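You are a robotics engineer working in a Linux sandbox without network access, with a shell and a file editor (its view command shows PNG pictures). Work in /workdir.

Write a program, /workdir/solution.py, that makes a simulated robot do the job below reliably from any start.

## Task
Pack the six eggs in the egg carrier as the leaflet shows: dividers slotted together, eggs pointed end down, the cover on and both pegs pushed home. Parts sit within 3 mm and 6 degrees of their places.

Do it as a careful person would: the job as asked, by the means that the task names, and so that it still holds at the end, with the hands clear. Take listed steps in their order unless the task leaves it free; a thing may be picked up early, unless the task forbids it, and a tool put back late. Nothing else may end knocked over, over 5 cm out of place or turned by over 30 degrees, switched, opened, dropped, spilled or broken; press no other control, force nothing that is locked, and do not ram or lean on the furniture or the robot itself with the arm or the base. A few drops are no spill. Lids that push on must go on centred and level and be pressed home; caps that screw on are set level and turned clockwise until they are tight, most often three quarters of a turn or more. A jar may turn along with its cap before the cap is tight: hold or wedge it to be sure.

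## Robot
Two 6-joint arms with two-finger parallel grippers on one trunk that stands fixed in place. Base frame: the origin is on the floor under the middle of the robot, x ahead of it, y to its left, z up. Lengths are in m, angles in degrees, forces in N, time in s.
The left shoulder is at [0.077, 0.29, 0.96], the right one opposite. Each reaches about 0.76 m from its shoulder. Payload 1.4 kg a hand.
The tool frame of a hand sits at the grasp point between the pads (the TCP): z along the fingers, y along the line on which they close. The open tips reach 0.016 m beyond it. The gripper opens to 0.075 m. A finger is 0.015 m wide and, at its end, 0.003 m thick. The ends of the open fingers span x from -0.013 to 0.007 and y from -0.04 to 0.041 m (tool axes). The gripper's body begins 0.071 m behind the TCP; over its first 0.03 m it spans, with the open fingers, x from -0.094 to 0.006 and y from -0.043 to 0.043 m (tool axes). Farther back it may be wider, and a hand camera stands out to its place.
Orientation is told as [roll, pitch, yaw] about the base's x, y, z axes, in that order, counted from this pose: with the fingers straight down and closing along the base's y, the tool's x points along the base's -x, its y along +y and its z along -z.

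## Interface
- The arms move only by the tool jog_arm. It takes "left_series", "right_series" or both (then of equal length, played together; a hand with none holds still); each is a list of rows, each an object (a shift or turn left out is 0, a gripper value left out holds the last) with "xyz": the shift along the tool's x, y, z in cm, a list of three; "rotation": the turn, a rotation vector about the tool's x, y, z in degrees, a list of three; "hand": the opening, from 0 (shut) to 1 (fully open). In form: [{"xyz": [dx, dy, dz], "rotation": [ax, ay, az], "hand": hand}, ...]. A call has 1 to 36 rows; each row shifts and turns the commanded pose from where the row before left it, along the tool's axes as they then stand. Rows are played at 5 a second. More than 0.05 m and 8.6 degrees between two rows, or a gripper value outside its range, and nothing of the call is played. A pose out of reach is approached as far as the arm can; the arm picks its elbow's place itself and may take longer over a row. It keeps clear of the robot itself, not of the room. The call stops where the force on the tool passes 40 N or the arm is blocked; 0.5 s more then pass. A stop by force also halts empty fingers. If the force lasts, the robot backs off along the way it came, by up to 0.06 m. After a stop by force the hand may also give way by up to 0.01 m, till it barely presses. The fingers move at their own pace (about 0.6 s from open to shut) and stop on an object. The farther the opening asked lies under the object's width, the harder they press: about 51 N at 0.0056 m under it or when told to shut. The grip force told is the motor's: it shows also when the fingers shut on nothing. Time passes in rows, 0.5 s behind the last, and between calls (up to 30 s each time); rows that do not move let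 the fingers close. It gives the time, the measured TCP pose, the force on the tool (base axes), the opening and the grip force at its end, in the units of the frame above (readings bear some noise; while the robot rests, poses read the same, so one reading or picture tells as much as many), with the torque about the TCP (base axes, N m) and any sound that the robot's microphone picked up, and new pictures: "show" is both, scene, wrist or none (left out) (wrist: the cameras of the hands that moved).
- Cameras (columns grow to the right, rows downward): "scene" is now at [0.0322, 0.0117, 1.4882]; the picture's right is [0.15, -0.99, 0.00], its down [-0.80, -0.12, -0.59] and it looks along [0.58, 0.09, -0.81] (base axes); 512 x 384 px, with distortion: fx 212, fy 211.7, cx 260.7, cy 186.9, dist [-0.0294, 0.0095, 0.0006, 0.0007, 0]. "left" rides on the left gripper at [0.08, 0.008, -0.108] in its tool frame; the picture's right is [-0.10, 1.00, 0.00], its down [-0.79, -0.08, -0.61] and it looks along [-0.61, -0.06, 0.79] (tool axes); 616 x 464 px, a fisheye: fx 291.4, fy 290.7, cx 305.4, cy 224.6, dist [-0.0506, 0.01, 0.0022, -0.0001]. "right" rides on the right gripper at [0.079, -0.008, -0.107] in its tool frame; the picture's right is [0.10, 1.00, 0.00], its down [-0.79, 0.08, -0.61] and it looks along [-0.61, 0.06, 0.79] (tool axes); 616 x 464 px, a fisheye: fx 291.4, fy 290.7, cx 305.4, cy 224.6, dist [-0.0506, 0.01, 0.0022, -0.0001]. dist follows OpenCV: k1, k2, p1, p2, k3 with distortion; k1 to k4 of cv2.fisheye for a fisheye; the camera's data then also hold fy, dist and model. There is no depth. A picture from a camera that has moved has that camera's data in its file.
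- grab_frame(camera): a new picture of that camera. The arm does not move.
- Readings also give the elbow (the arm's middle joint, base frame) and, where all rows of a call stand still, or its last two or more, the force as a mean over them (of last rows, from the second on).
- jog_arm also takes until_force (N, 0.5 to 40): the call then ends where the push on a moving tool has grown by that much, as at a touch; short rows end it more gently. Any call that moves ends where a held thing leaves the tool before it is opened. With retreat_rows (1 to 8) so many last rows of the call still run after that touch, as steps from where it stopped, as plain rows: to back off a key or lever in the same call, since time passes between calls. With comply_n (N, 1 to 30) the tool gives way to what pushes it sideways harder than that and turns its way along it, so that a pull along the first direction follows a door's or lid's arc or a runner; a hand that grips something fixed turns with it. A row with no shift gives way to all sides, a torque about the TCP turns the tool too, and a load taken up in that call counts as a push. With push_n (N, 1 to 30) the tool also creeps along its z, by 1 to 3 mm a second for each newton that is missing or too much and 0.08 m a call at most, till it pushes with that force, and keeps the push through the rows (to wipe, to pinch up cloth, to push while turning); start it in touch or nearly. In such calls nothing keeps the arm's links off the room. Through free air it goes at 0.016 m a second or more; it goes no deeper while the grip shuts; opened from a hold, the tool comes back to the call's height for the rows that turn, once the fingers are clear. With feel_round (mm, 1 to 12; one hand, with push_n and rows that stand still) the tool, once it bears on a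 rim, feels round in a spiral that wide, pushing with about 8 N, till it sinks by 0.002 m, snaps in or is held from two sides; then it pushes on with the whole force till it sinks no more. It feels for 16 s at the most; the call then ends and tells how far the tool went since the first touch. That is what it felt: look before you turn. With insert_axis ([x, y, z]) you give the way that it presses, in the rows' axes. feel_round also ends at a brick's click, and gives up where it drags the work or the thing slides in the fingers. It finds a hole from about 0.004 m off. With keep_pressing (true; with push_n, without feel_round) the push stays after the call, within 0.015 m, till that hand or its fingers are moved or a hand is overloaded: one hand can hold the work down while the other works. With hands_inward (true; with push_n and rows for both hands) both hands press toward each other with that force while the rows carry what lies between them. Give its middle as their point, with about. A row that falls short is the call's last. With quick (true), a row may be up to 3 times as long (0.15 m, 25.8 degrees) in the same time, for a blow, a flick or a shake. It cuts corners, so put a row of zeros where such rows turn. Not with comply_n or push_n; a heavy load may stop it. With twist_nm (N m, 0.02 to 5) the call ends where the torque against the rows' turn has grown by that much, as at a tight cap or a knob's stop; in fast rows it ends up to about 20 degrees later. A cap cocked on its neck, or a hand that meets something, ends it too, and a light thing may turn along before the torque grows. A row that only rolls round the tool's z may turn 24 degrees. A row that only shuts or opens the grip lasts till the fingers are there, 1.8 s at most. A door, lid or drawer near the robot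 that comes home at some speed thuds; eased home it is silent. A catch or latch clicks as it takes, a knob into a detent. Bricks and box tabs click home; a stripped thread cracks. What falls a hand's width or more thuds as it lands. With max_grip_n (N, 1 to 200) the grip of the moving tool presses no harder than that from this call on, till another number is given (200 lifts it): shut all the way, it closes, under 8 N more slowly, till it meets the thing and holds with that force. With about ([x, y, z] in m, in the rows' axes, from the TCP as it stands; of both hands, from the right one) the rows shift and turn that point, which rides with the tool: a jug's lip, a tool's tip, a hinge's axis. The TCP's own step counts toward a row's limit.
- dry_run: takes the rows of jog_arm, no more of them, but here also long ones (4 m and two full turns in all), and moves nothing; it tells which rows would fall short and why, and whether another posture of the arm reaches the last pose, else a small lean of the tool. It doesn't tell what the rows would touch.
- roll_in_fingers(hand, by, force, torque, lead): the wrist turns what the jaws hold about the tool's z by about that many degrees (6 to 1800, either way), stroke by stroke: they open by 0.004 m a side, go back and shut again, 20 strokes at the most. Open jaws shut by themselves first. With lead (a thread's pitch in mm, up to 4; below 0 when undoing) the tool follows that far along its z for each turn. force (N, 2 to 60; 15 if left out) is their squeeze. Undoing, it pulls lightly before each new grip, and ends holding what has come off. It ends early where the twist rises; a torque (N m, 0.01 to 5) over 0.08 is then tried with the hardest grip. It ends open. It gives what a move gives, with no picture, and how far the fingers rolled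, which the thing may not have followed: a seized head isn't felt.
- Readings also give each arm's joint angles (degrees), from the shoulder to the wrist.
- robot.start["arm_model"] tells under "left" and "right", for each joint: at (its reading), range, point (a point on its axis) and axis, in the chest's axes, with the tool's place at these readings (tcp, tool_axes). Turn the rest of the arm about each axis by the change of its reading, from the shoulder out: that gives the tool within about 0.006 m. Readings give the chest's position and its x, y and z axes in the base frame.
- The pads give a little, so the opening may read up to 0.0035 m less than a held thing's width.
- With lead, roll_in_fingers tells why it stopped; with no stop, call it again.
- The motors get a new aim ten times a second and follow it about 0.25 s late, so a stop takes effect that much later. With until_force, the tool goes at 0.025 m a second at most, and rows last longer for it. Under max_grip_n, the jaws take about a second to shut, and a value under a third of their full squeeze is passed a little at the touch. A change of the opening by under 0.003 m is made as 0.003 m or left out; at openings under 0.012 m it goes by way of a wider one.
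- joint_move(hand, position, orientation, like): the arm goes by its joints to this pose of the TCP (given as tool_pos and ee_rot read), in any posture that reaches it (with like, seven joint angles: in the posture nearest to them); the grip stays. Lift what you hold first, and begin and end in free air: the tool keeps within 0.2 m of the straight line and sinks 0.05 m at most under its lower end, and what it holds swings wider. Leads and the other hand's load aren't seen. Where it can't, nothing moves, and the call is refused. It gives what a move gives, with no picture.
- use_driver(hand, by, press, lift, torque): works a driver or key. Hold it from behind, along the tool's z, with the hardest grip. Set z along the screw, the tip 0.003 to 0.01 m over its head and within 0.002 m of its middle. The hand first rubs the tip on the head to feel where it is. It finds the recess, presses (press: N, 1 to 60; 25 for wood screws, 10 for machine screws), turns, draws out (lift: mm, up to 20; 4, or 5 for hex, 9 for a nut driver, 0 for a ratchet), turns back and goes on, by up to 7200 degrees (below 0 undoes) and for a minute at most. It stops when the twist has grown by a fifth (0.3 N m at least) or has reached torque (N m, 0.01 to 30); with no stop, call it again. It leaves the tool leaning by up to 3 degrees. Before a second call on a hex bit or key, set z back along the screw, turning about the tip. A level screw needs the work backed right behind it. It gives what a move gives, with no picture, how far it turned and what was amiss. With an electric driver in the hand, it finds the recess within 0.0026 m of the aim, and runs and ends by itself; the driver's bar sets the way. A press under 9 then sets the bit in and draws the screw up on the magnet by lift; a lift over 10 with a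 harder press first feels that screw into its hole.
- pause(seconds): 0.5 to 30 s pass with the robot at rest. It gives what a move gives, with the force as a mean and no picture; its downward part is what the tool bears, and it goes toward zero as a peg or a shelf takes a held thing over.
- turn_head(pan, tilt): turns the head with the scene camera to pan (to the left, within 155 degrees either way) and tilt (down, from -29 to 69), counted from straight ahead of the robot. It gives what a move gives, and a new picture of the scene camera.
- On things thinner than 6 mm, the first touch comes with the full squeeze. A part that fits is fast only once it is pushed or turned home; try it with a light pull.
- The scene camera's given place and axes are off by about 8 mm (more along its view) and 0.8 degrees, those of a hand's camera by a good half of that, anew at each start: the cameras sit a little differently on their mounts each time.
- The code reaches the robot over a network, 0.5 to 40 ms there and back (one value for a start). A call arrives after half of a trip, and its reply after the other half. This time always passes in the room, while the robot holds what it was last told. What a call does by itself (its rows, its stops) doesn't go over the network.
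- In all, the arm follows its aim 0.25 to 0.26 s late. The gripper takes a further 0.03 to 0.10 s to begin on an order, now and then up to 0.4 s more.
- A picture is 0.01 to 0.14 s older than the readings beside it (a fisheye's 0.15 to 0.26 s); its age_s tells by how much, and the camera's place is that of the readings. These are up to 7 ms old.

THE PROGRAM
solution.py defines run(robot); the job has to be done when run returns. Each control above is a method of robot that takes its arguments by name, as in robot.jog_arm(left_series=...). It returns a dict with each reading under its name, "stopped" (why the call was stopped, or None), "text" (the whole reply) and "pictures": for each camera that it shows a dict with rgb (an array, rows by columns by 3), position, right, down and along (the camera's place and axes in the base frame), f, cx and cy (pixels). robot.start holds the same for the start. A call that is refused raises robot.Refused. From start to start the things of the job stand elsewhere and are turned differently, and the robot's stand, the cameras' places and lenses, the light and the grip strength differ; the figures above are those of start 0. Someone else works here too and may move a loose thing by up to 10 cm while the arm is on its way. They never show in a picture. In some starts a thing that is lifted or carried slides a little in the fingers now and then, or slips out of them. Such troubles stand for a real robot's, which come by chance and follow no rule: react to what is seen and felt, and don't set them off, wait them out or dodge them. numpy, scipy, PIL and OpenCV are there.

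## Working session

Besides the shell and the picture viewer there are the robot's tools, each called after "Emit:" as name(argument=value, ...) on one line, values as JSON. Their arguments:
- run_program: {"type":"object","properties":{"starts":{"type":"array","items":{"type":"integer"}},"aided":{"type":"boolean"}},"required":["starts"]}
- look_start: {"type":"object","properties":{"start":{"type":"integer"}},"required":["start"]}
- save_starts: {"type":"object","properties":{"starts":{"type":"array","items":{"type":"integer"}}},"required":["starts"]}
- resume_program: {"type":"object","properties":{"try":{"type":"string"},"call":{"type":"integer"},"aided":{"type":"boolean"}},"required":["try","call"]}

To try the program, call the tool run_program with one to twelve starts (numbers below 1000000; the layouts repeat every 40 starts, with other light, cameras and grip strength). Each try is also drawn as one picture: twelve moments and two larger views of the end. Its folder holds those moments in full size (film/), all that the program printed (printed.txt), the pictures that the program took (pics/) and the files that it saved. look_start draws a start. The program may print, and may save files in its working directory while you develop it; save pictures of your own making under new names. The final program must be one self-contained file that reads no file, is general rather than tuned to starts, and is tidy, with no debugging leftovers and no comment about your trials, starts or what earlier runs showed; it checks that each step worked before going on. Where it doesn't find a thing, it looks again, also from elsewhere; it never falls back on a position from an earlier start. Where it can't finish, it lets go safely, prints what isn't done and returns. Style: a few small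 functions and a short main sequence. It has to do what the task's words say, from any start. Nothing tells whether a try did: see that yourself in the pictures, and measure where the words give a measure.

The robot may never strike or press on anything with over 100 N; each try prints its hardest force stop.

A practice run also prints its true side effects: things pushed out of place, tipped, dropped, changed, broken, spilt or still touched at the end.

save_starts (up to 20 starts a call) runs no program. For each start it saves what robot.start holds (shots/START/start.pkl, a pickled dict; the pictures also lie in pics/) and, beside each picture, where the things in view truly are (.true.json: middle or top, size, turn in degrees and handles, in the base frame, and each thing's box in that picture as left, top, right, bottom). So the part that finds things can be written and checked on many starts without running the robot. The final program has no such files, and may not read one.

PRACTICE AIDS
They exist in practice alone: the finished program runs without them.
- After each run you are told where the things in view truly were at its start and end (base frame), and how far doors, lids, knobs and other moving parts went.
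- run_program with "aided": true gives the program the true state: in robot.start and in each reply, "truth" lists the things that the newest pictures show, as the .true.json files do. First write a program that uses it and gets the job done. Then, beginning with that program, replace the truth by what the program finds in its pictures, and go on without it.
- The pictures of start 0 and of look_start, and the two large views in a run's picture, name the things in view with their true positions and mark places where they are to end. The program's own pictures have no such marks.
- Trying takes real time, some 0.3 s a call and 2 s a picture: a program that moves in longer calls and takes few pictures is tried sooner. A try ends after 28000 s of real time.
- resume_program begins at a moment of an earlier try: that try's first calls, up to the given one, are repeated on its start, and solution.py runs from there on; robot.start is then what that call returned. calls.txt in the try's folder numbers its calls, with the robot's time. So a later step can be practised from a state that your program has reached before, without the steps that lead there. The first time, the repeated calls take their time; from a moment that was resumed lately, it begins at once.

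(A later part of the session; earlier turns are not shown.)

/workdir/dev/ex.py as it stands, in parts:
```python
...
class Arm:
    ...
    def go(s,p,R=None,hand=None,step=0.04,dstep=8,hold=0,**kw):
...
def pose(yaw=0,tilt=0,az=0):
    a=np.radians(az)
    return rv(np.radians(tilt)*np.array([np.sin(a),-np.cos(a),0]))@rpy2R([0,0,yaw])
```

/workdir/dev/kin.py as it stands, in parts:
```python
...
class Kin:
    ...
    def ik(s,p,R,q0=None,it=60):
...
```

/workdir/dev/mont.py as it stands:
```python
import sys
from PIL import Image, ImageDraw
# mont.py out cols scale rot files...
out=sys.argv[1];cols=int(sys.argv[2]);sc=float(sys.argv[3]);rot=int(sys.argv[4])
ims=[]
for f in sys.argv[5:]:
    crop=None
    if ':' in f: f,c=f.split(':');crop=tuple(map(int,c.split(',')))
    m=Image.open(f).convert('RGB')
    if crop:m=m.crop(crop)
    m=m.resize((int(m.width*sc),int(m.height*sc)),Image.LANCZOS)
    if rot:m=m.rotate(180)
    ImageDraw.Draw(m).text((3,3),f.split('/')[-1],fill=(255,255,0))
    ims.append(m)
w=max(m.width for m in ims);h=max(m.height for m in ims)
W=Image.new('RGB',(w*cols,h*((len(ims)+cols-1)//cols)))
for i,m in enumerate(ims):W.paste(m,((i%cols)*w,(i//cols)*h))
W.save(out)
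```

View /workdir/pics/m.png

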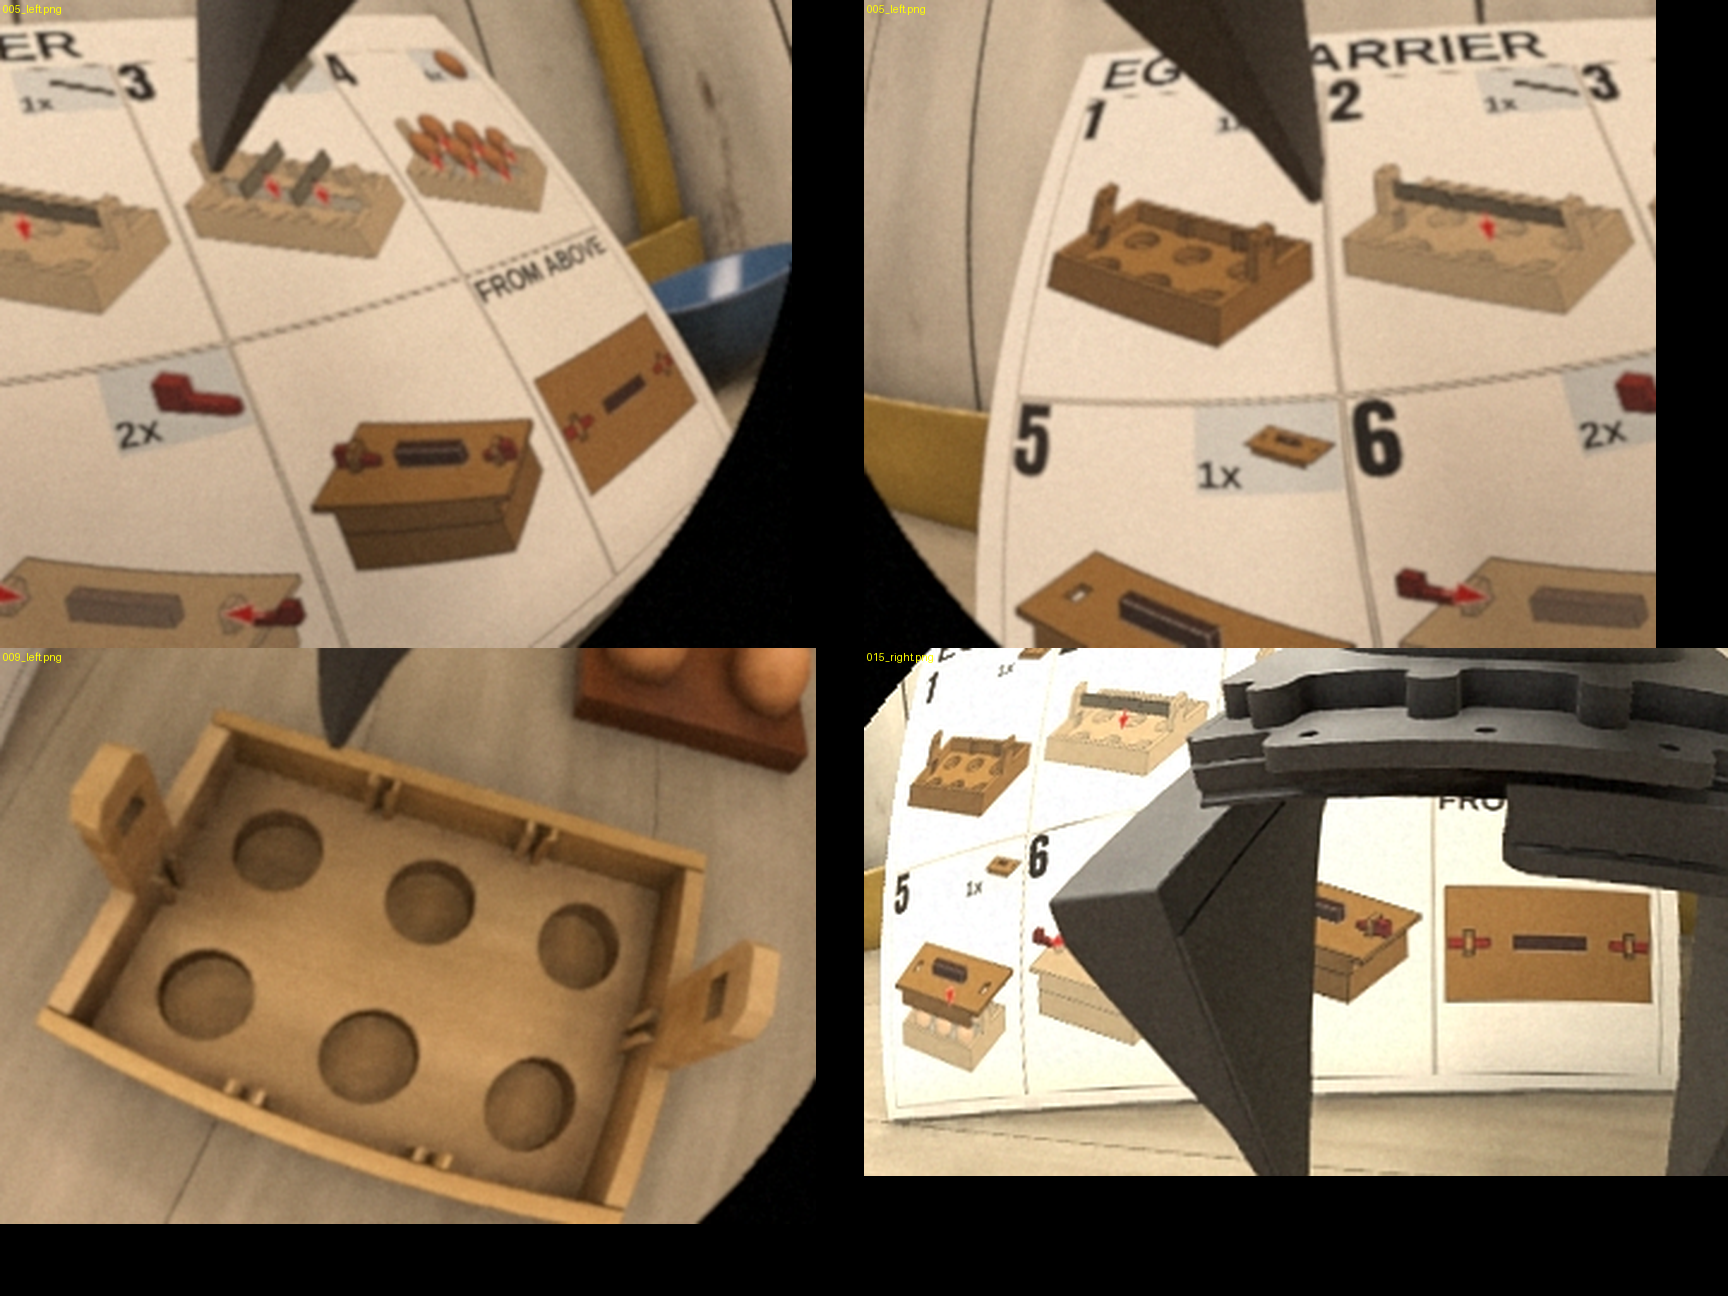

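```bash
cd /workdir; cat >> dev/ex.py <<'E'
CAM={'left':np.array([0.08,0.008,-0.108]),'right':np.array([0.079,-0.008,-0.107])}
def viewpose(side,t,R,dist,ang=15):
    a=np.radians(ang)
    return np.array(t)-dist*R@np.array([-np.sin(a),0,np.cos(a)])-R@CAM[side]
def view(A,t,R,dist,ang=15,up=None):
    p=viewpose(A.side,t,R,dist,ang)
    k=Kin(A.r.start,A.side);q,e=k.ik(p,R)
    if e>1e-3: print('unreachable',p,q);return
    if up: A.go([A.p[0],A.p[1],max(up,A.p[2])]);A.go([p[0],p[1],max(up,p[2])],R)
    A.go(p,R,hold=2,show='wrist')
E
cat > solution.py <<'E'
import sys;sys.path.insert(0,'/workdir/dev')
from ex import *
def run(robot):
    L=Arm(robot,'left');R=Arm(robot,'right')
    L.go([0.3,0.4,1.0],pose(0))
    # loose egg, tray eggs, pegs
    view(R,[0.419,-0.053,0.768],pose(30,55,30),0.13,5,up=0.95)
    view(R,[0.322,-0.225,0.774],pose(0,40,0),0.13,5,up=0.92)
    view(R,[0.411,-0.219,0.75],pose(13,30,13),0.13,5,up=0.92)
    view(R,[0.411,-0.219,0.75],pose(13,0,13),0.15,10,up=0.92)
    view(R,[0.505,-0.024,0.75],pose(60,45,40),0.11,5,up=0.92)
    view(R,[0.505,-0.024,0.75],pose(14,45,30),0.11,5,up=0.92)
    c=np.array([0.358,0.151,0.77])
    view(R,c,pose(41,45,41),0.22,10,up=0.95)
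    view(R,c,pose(90,35,90),0.2,10,up=0.95)
    R.go([0.3,0,1.0],pose(0));R.go([0.3,-0.3,1.0],pose(0))
    view(L,c,pose(-49,0),0.22,15,up=0.95)
    view(L,c,pose(-49,20,-49),0.17,15,up=0.95)
    view(L,c,pose(-49,55,-49),0.19,10,up=0.95)
    view(L,c,pose(41,10,0),0.23,15,up=0.95)
    view(L,c+[0.07,0.06,0.02],pose(41,20,41),0.17,15,up=0.97)
    view(L,c+[0.07,0.06,0.02],pose(0,40,0),0.16,15,up=0.97)
    view(L,[0.41,0.44,0.76],pose(0,30,0),0.16,15,up=0.95)
    view(L,[0.51,0.44,0.76],pose(0,45,0),0.13,15,up=0.9)
    view(L,[0.46,0.44,0.76],pose(80,20,30),0.15,15,up=0.9)
    view(L,[0.293,0.431,0.77],pose(0,0,0),0.22,15,up=0.95)
    view(L,[0.293,0.431,0.77],pose(70,45,70),0.22,10,up=0.95)
    view(L,[0.293,0.431,0.77],pose(20,35,20),0.2,0,up=0.95)
    L.go([0.3,0.3,1.0],pose(0))
    R.go([0.4,-0.05,1.0],pose(0))
    view(L,[0.42,-0.05,1.03],pose(-80,75,-80),0.22,10)
    R.go([0.4,-0.05,1.0],pose(90),show='wrist');robot.grab_frame(camera='left')
    R.go([0.4,-0.05,1.0],pose(90),hand=0,hold=4,show='wrist');robot.grab_frame(camera='left')
    R.go([0.4,-0.05,1.0],pose(90),hand=0.5,hold=4,show='wrist');robot.grab_frame(camera='left')
E
```

```text
(no output)
```

Emit:
run_program(starts=[22], aided=true)

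```text
start 22: the program ran to its end; ended at 110 s after 72 calls; force stops 0; side effects: none; picture: runs/005_start22/film.png
truly, at the start (base frame, m): egg carrier middle [0.358, 0.151, 0.791], turned -139.0 degrees; long divider middle [0.41, 0.44, 0.76], turned -90.0 degrees; short divider middle [0.46, 0.44, 0.76], turned -90.0 degrees; short divider middle [0.51, 0.44, 0.76], turned -90.0 degrees; brown egg middle [0.247, -0.075, 0.774], turned -90.0 degrees; brown egg middle [0.419, -0.053, 0.768], turned 170.0 degrees; brown egg middle [0.247, -0.15, 0.774], turned -90.0 degrees; brown egg middle [0.322, -0.15, 0.774], turned -90.0 degrees; brown egg middle [0.247, -0.225, 0.774], turned -90.0 degrees; brown egg middle [0.322, -0.225, 0.774], turned -90.0 degrees; carrier cover middle [0.293, 0.431, 0.768], turned 80.0 degrees; locking peg middle [0.505, -0.024, 0.75], turned -166.0 degrees; locking peg middle [0.411, -0.219, 0.75], turned 103.0 degrees; leaflet middle [0.708, 0.038, 0.873], turned -84.0 degrees
truly, at the end (base frame, m): egg carrier middle [0.358, 0.151, 0.791], turned -139.0 degrees; long divider middle [0.41, 0.44, 0.76], turned -90.0 degrees; short divider middle [0.46, 0.44, 0.76], turned -90.0 degrees; short divider middle [0.51, 0.44, 0.76], turned -90.0 degrees; brown egg middle [0.247, -0.075, 0.774], turned -90.0 degrees; brown egg middle [0.419, -0.053, 0.768], turned 170.0 degrees; brown egg middle [0.247, -0.15, 0.774], turned -90.0 degrees; brown egg middle [0.322, -0.15, 0.774], turned -90.0 degrees; brown egg middle [0.247, -0.225, 0.774], turned -90.0 degrees; brown egg middle [0.322, -0.225, 0.774], turned -90.0 degrees; carrier cover middle [0.293, 0.431, 0.768], turned 80.0 degrees; locking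 peg middle [0.505, -0.024, 0.75], turned -166.0 degrees; locking peg middle [0.411, -0.219, 0.75], turned 103.0 degrees; leaflet middle [0.708, 0.038, 0.873], turned -84.0 degrees
.3] w 0.075 None
left cmd [0.5304 0.432  0.9   ] err mm [-3.4528  0.7    -0.4   ] deg [0.07   0.6001 0.2703] F [-4.3, -0.9, -0.5] w 0.075 None
left cmd [0.5304 0.432  0.8052] err mm [0.4472 2.1    2.399 ] deg [0.2123 0.2002 0.3118] F [0.1, -0.2, 0.5] w 0.075 None
left cmd [0.5304 0.432  0.9   ] err mm [-1.2528  2.4    -3.6   ] deg [0.0697 0.5002 0.3704] F [-2.7, -0.6, -2.4] w 0.075 None
left cmd [0.4624 0.4719 0.9   ] err mm [ 0.1001 -1.3711  0.7   ] deg [ 0.096  -0.0345 -0.3489] F [-3.3, -0.5, -0.9] w 0.075 None
left cmd [0.4624 0.4719 0.8058] err mm [0.8001 0.2289 2.9871] deg [ 0.1663 -0.2421 -0.3932] F [-0.2, 0.0, 0.6] w 0.075 None
left cmd [0.4624 0.4719 0.95  ] err mm [ 0.1001 -1.4711 -3.6   ] deg [-0.2277  0.5071 -0.3402] F [-2.6, -1.8, -2.1] w 0.075 None
left cmd [0.3161 0.423  0.95  ] err mm [ 1.6402  1.     -0.3   ] deg [ 0.0009 -0.2     0.5   ] F [2.2, 1.8, 0.8] w 0.075 None
left cmd [0.3161 0.423  0.8745] err mm [0.3402 0.6    1.7963] deg [ 0.0007 -0.4     0.2   ] F [0.0, 0.9, 0.2] w 0.075 None
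left cmd [0.3161 0.423  0.95  ] err mm [-2.0598  0.7    -2.3   ] deg [-0.2003  0.0995  0.3002] F [-3.8, -1.8, -1.9] w 0.075 None
left cmd [0.2843 0.3838 0.95  ] err mm [0.5523 0.0624 0.2   ] deg [-0.3318 -0.3324  0.0765] F [-2.4, 2.0, -1.7] w 0.075 None
left cmd [0.2843 0.3838 0.8764] err mm [ 1.5523 -0.0376  1.8122] deg [-0.0964 -0.5658  0.0338] F [-0.2, -0.3, 1.0] w 0.075 None
left cmd [0.2843 0.3838 0.95  ] err mm [-1.3477  0.4624 -2.7   ] deg [-0.1395  0.2015  0.1412] F [0.1, -0.4, -3.6] w 0.075 None
left cmd [0.3077 0.4278 0.95  ] err mm [ 0.3704 -0.6477 -1.2   ] deg [-0.1538 -0.0566  0.2853] F [-0.6, -1.9, -2.3] w 0.075 None
left cmd [0.3077 0.4278 0.8912] err mm [-0.1296  0.1523  1.8519] deg [-0.0423 -0.1221  0.3426] F [0.8, 0.4, 1.3] w 0.075 None
left cmd [0.3 0.3 1. ] err mm [-1.4  1.4 -0.5] deg [ 0.1997 -0.1005 -0.2998] F [-3.2, 0.0, -3.5] w 0.075 None
right cmd [ 0.4  -0.05  1.  ] err mm [-13.3 -45.2  -5.6] deg [ 1.8477 -2.3634  2.3372] F [-2.7, -2.7, -2.0] w 0.075 None
left cmd [0.3958 0.0413 1.0985] err mm [-0.3748  2.282   2.6041] deg [-0.0984 -0.0178  0.5   ] F [0.2, -0.3, 1.1] w 0.075 None
right cmd [ 0.4  -0.05  1.  ] err mm [-16.3 -46.5  -8.7] deg [ 0.9156 -0.8842  1.9928] F [2.9, 0.6, 1.4] w 0.075 None
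right cmd [ 0.4  -0.05  1.  ] err mm [-16.7 -46.5  -9.2] deg [ 0.8146 -0.7852  2.0943] F [1.7, -0.3, 1.2] w 0.0 None
right cmd [ 0.4  -0.05  1.  ] err mm [-16.4 -46.2  -8.1] deg [ 0.9156 -0.8842  1.9928] F [-0.6, -1.2, -1.5] w 0.038 None
```

```bash
cd /workdir; P=runs/005_start22/pics; grep -n unreach runs/005_start22/printed.txt; ls $P/*.png | tr '\n' ' ' | sed 's#runs/005_start22/pics/##g'; F=($(ls $P/*.png | tail -n +4)); python3 dev/mont.py pics/m.png 3 0.9 1 ${F[@]:0:9}; python3 dev/mont.py pics/m2.png 3 0.9 1 ${F[@]:9:9}; python3 dev/mont.py pics/m3.png 3 0.9 1 ${F[@]:18:9}
```

```text
000_left.png 000_right.png 000_scene.png 004_right.png 008_right.png 012_right.png 016_right.png 020_right.png 023_right.png 027_right.png 031_right.png 038_left.png 041_left.png 045_left.png 049_left.png 052_left.png 056_left.png 060_left.png 064_left.png 068_left.png 072_left.png 075_left.png 079_left.png 083_left.png 085_right.png 086_left.png 087_right.png 088_left.png 089_right.png 091_left.png 
```

View /workdir/pics/m.png

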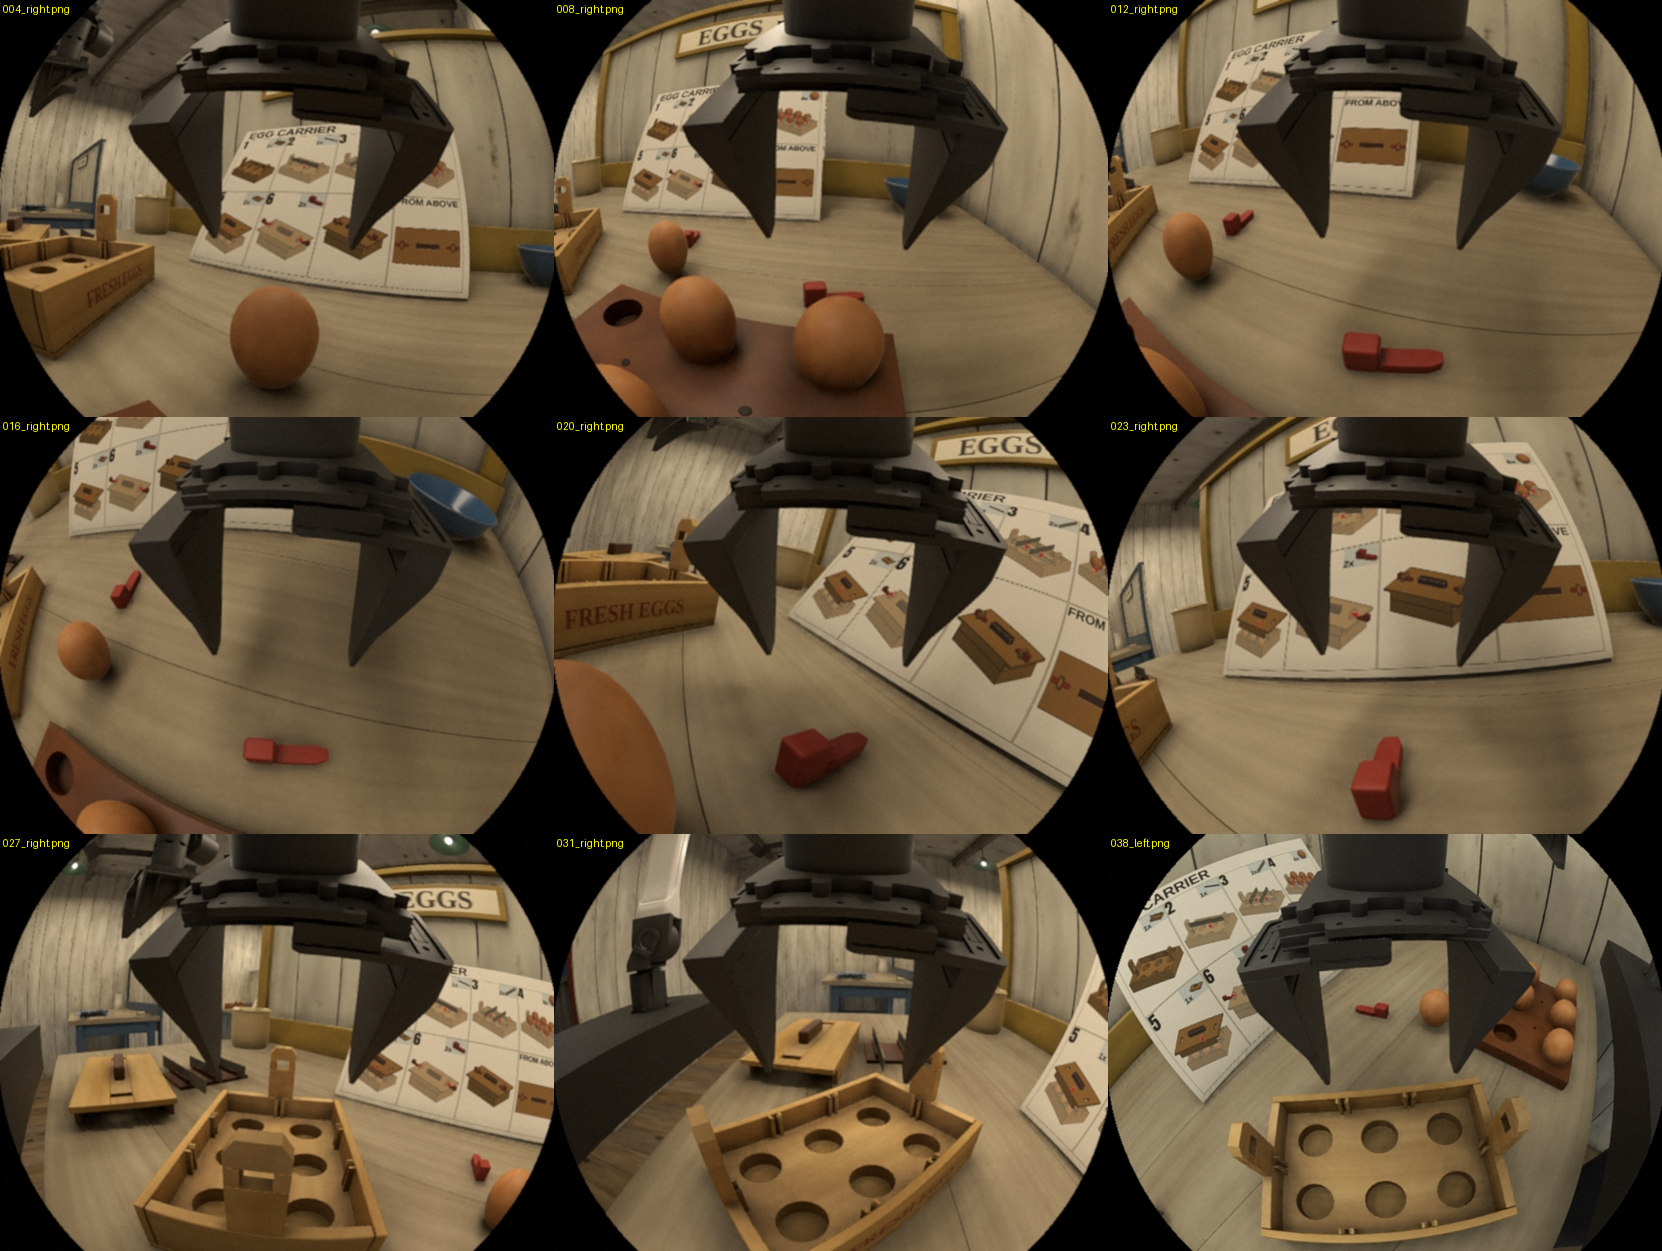

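View /workdir/pics/m2.png

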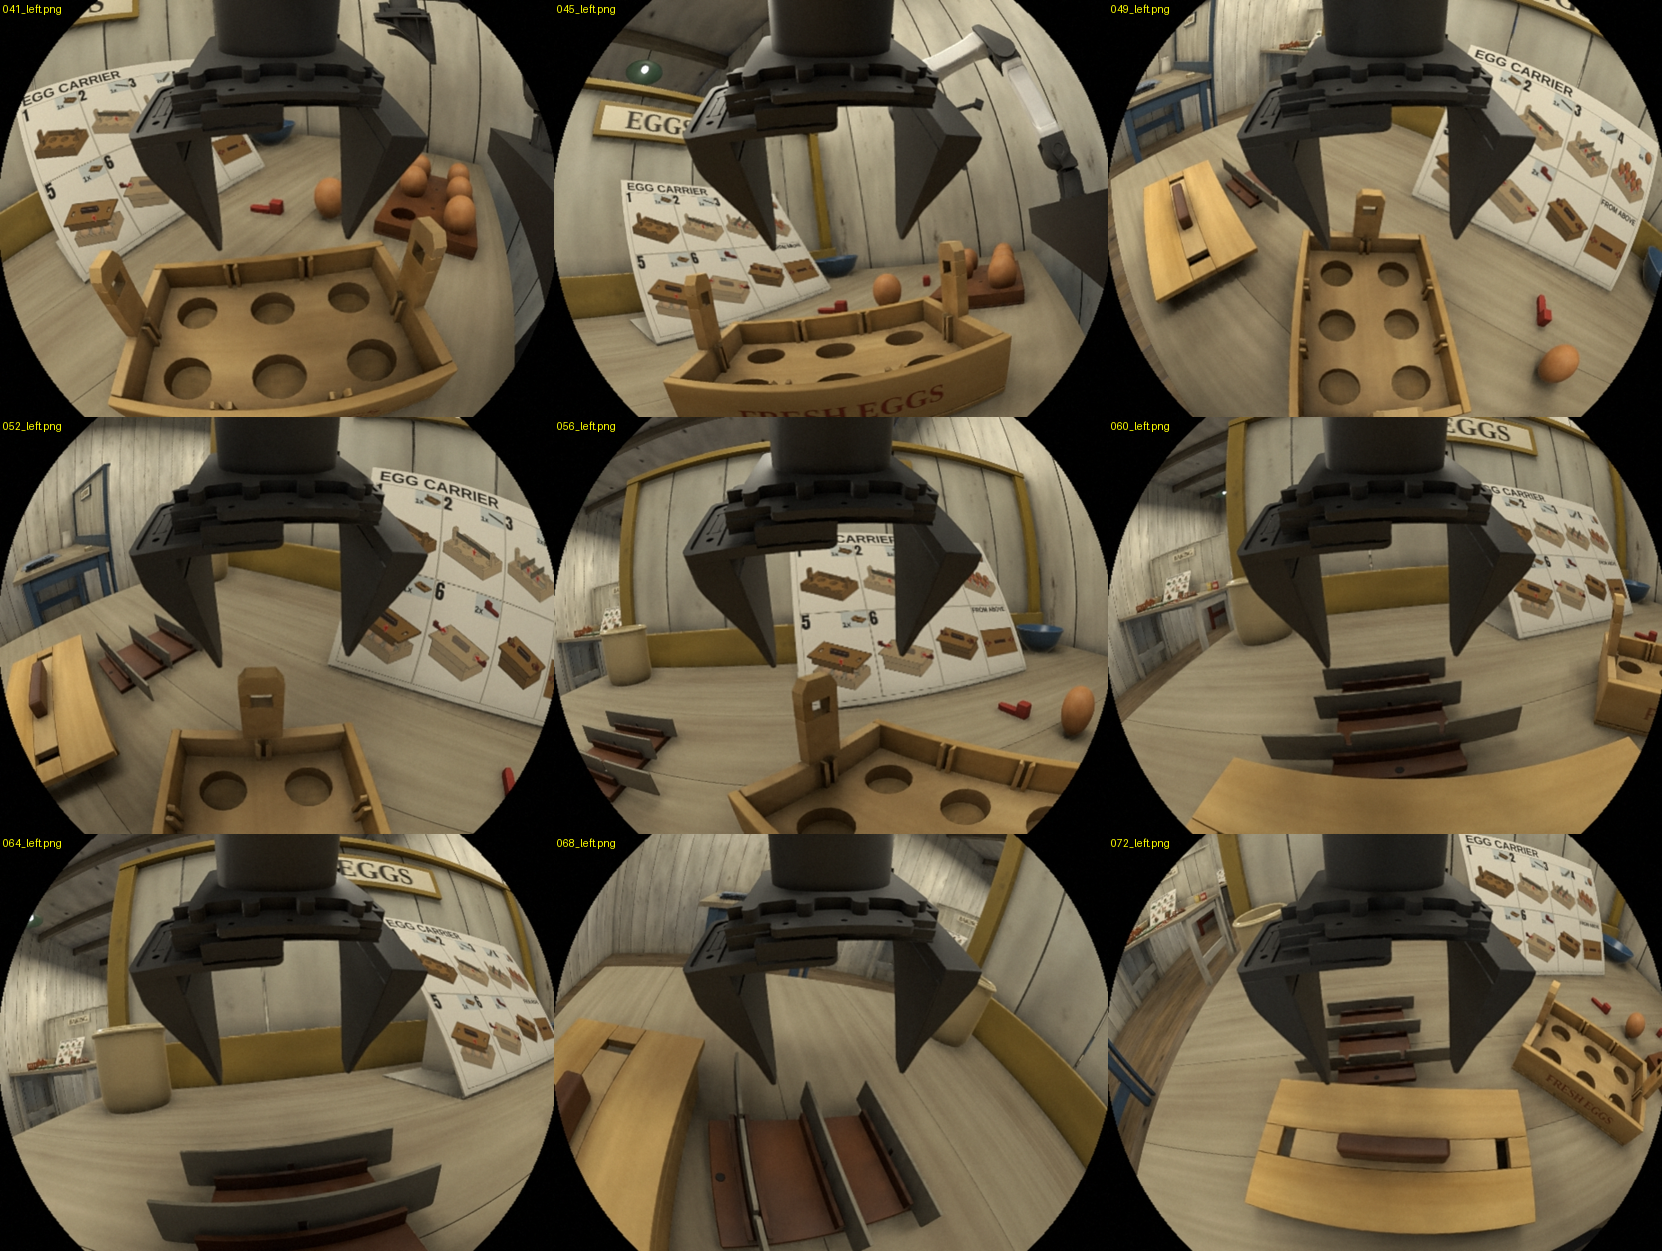

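View /workdir/pics/m3.png

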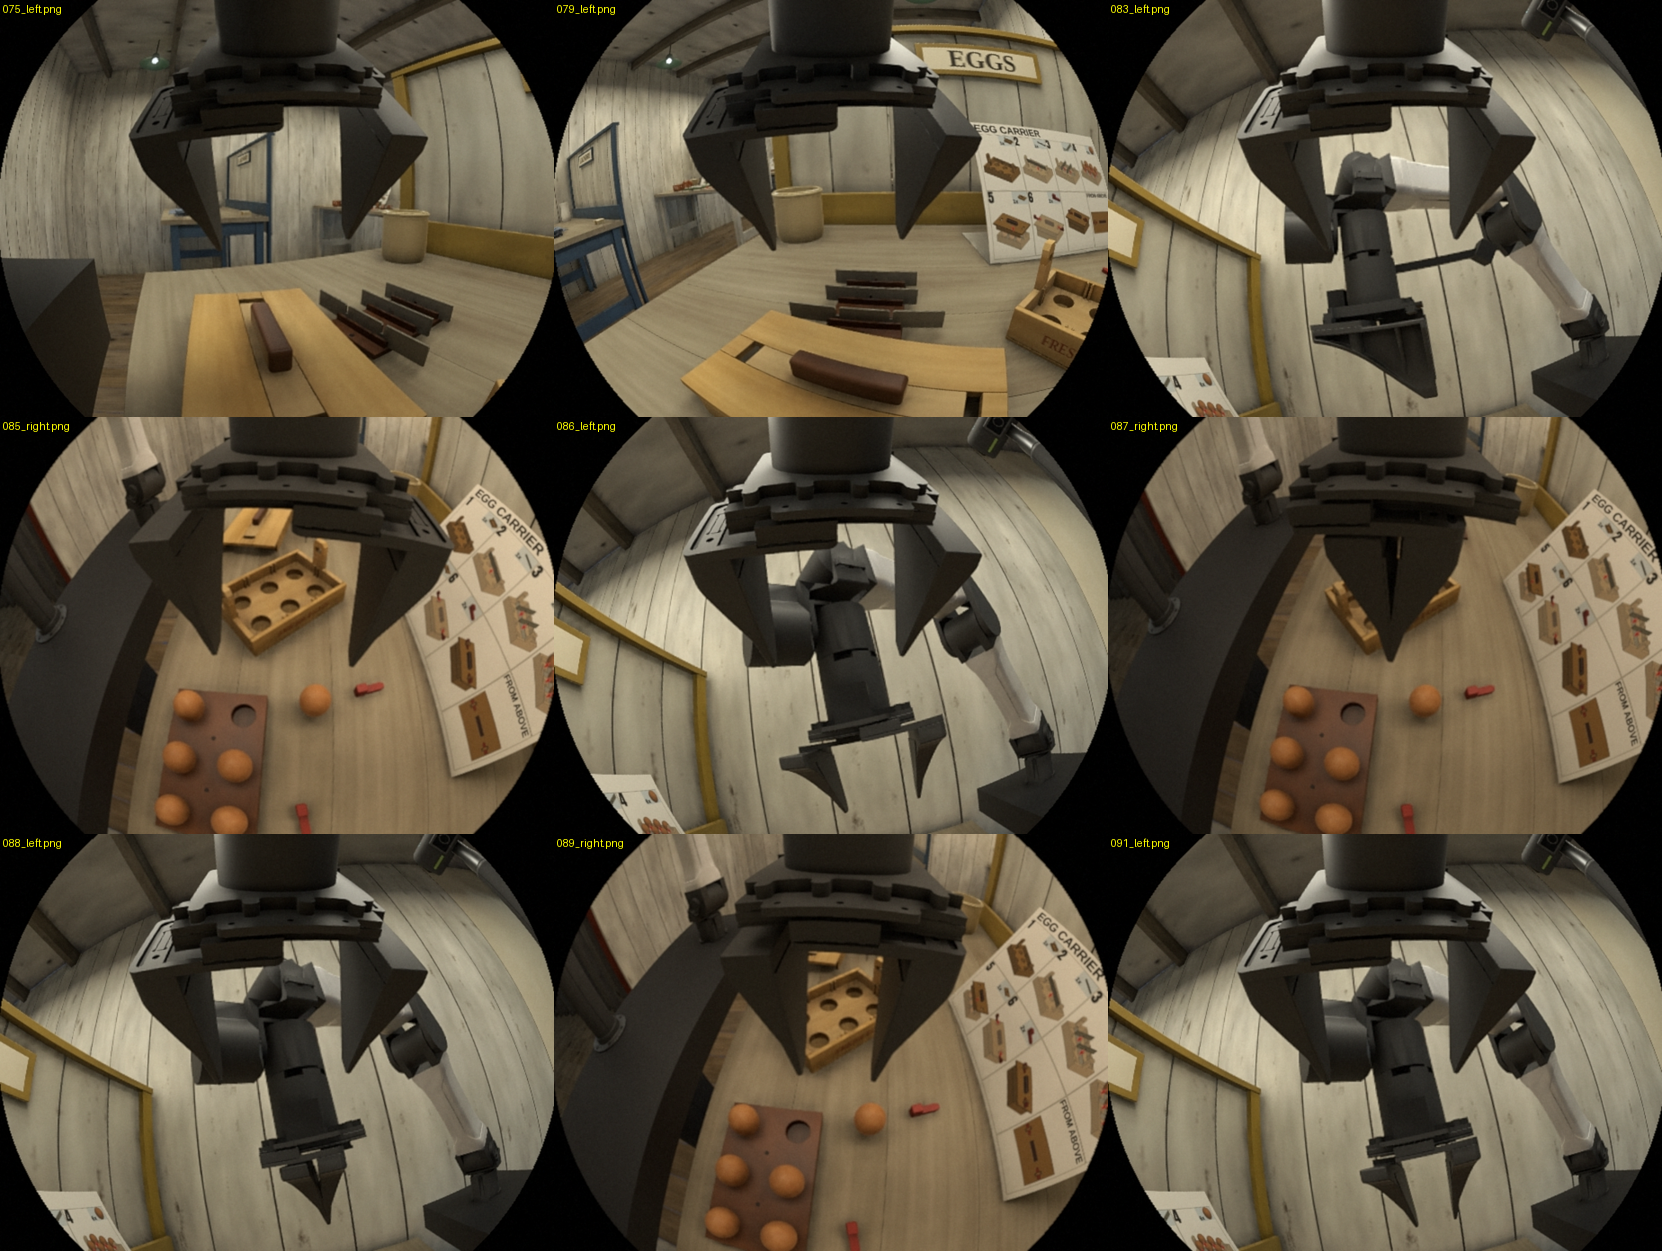

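```bash
cd /workdir; P=runs/005_start22/pics; python3 dev/mont.py pics/m.png 3 3.6 1 $P/004_right.png:235,10,385,160 $P/008_right.png:380,40,530,190 $P/012_right.png:230,10,380,160 $P/027_right.png:255,0,405,150 $P/052_left.png:250,50,400,200 $P/056_left.png:250,40,400,190 $P/041_left.png:250,70,400,220 $P/045_left.png:120,60,270,210 $P/060_left.png:250,50,400,200
```

```text
(no output)
```

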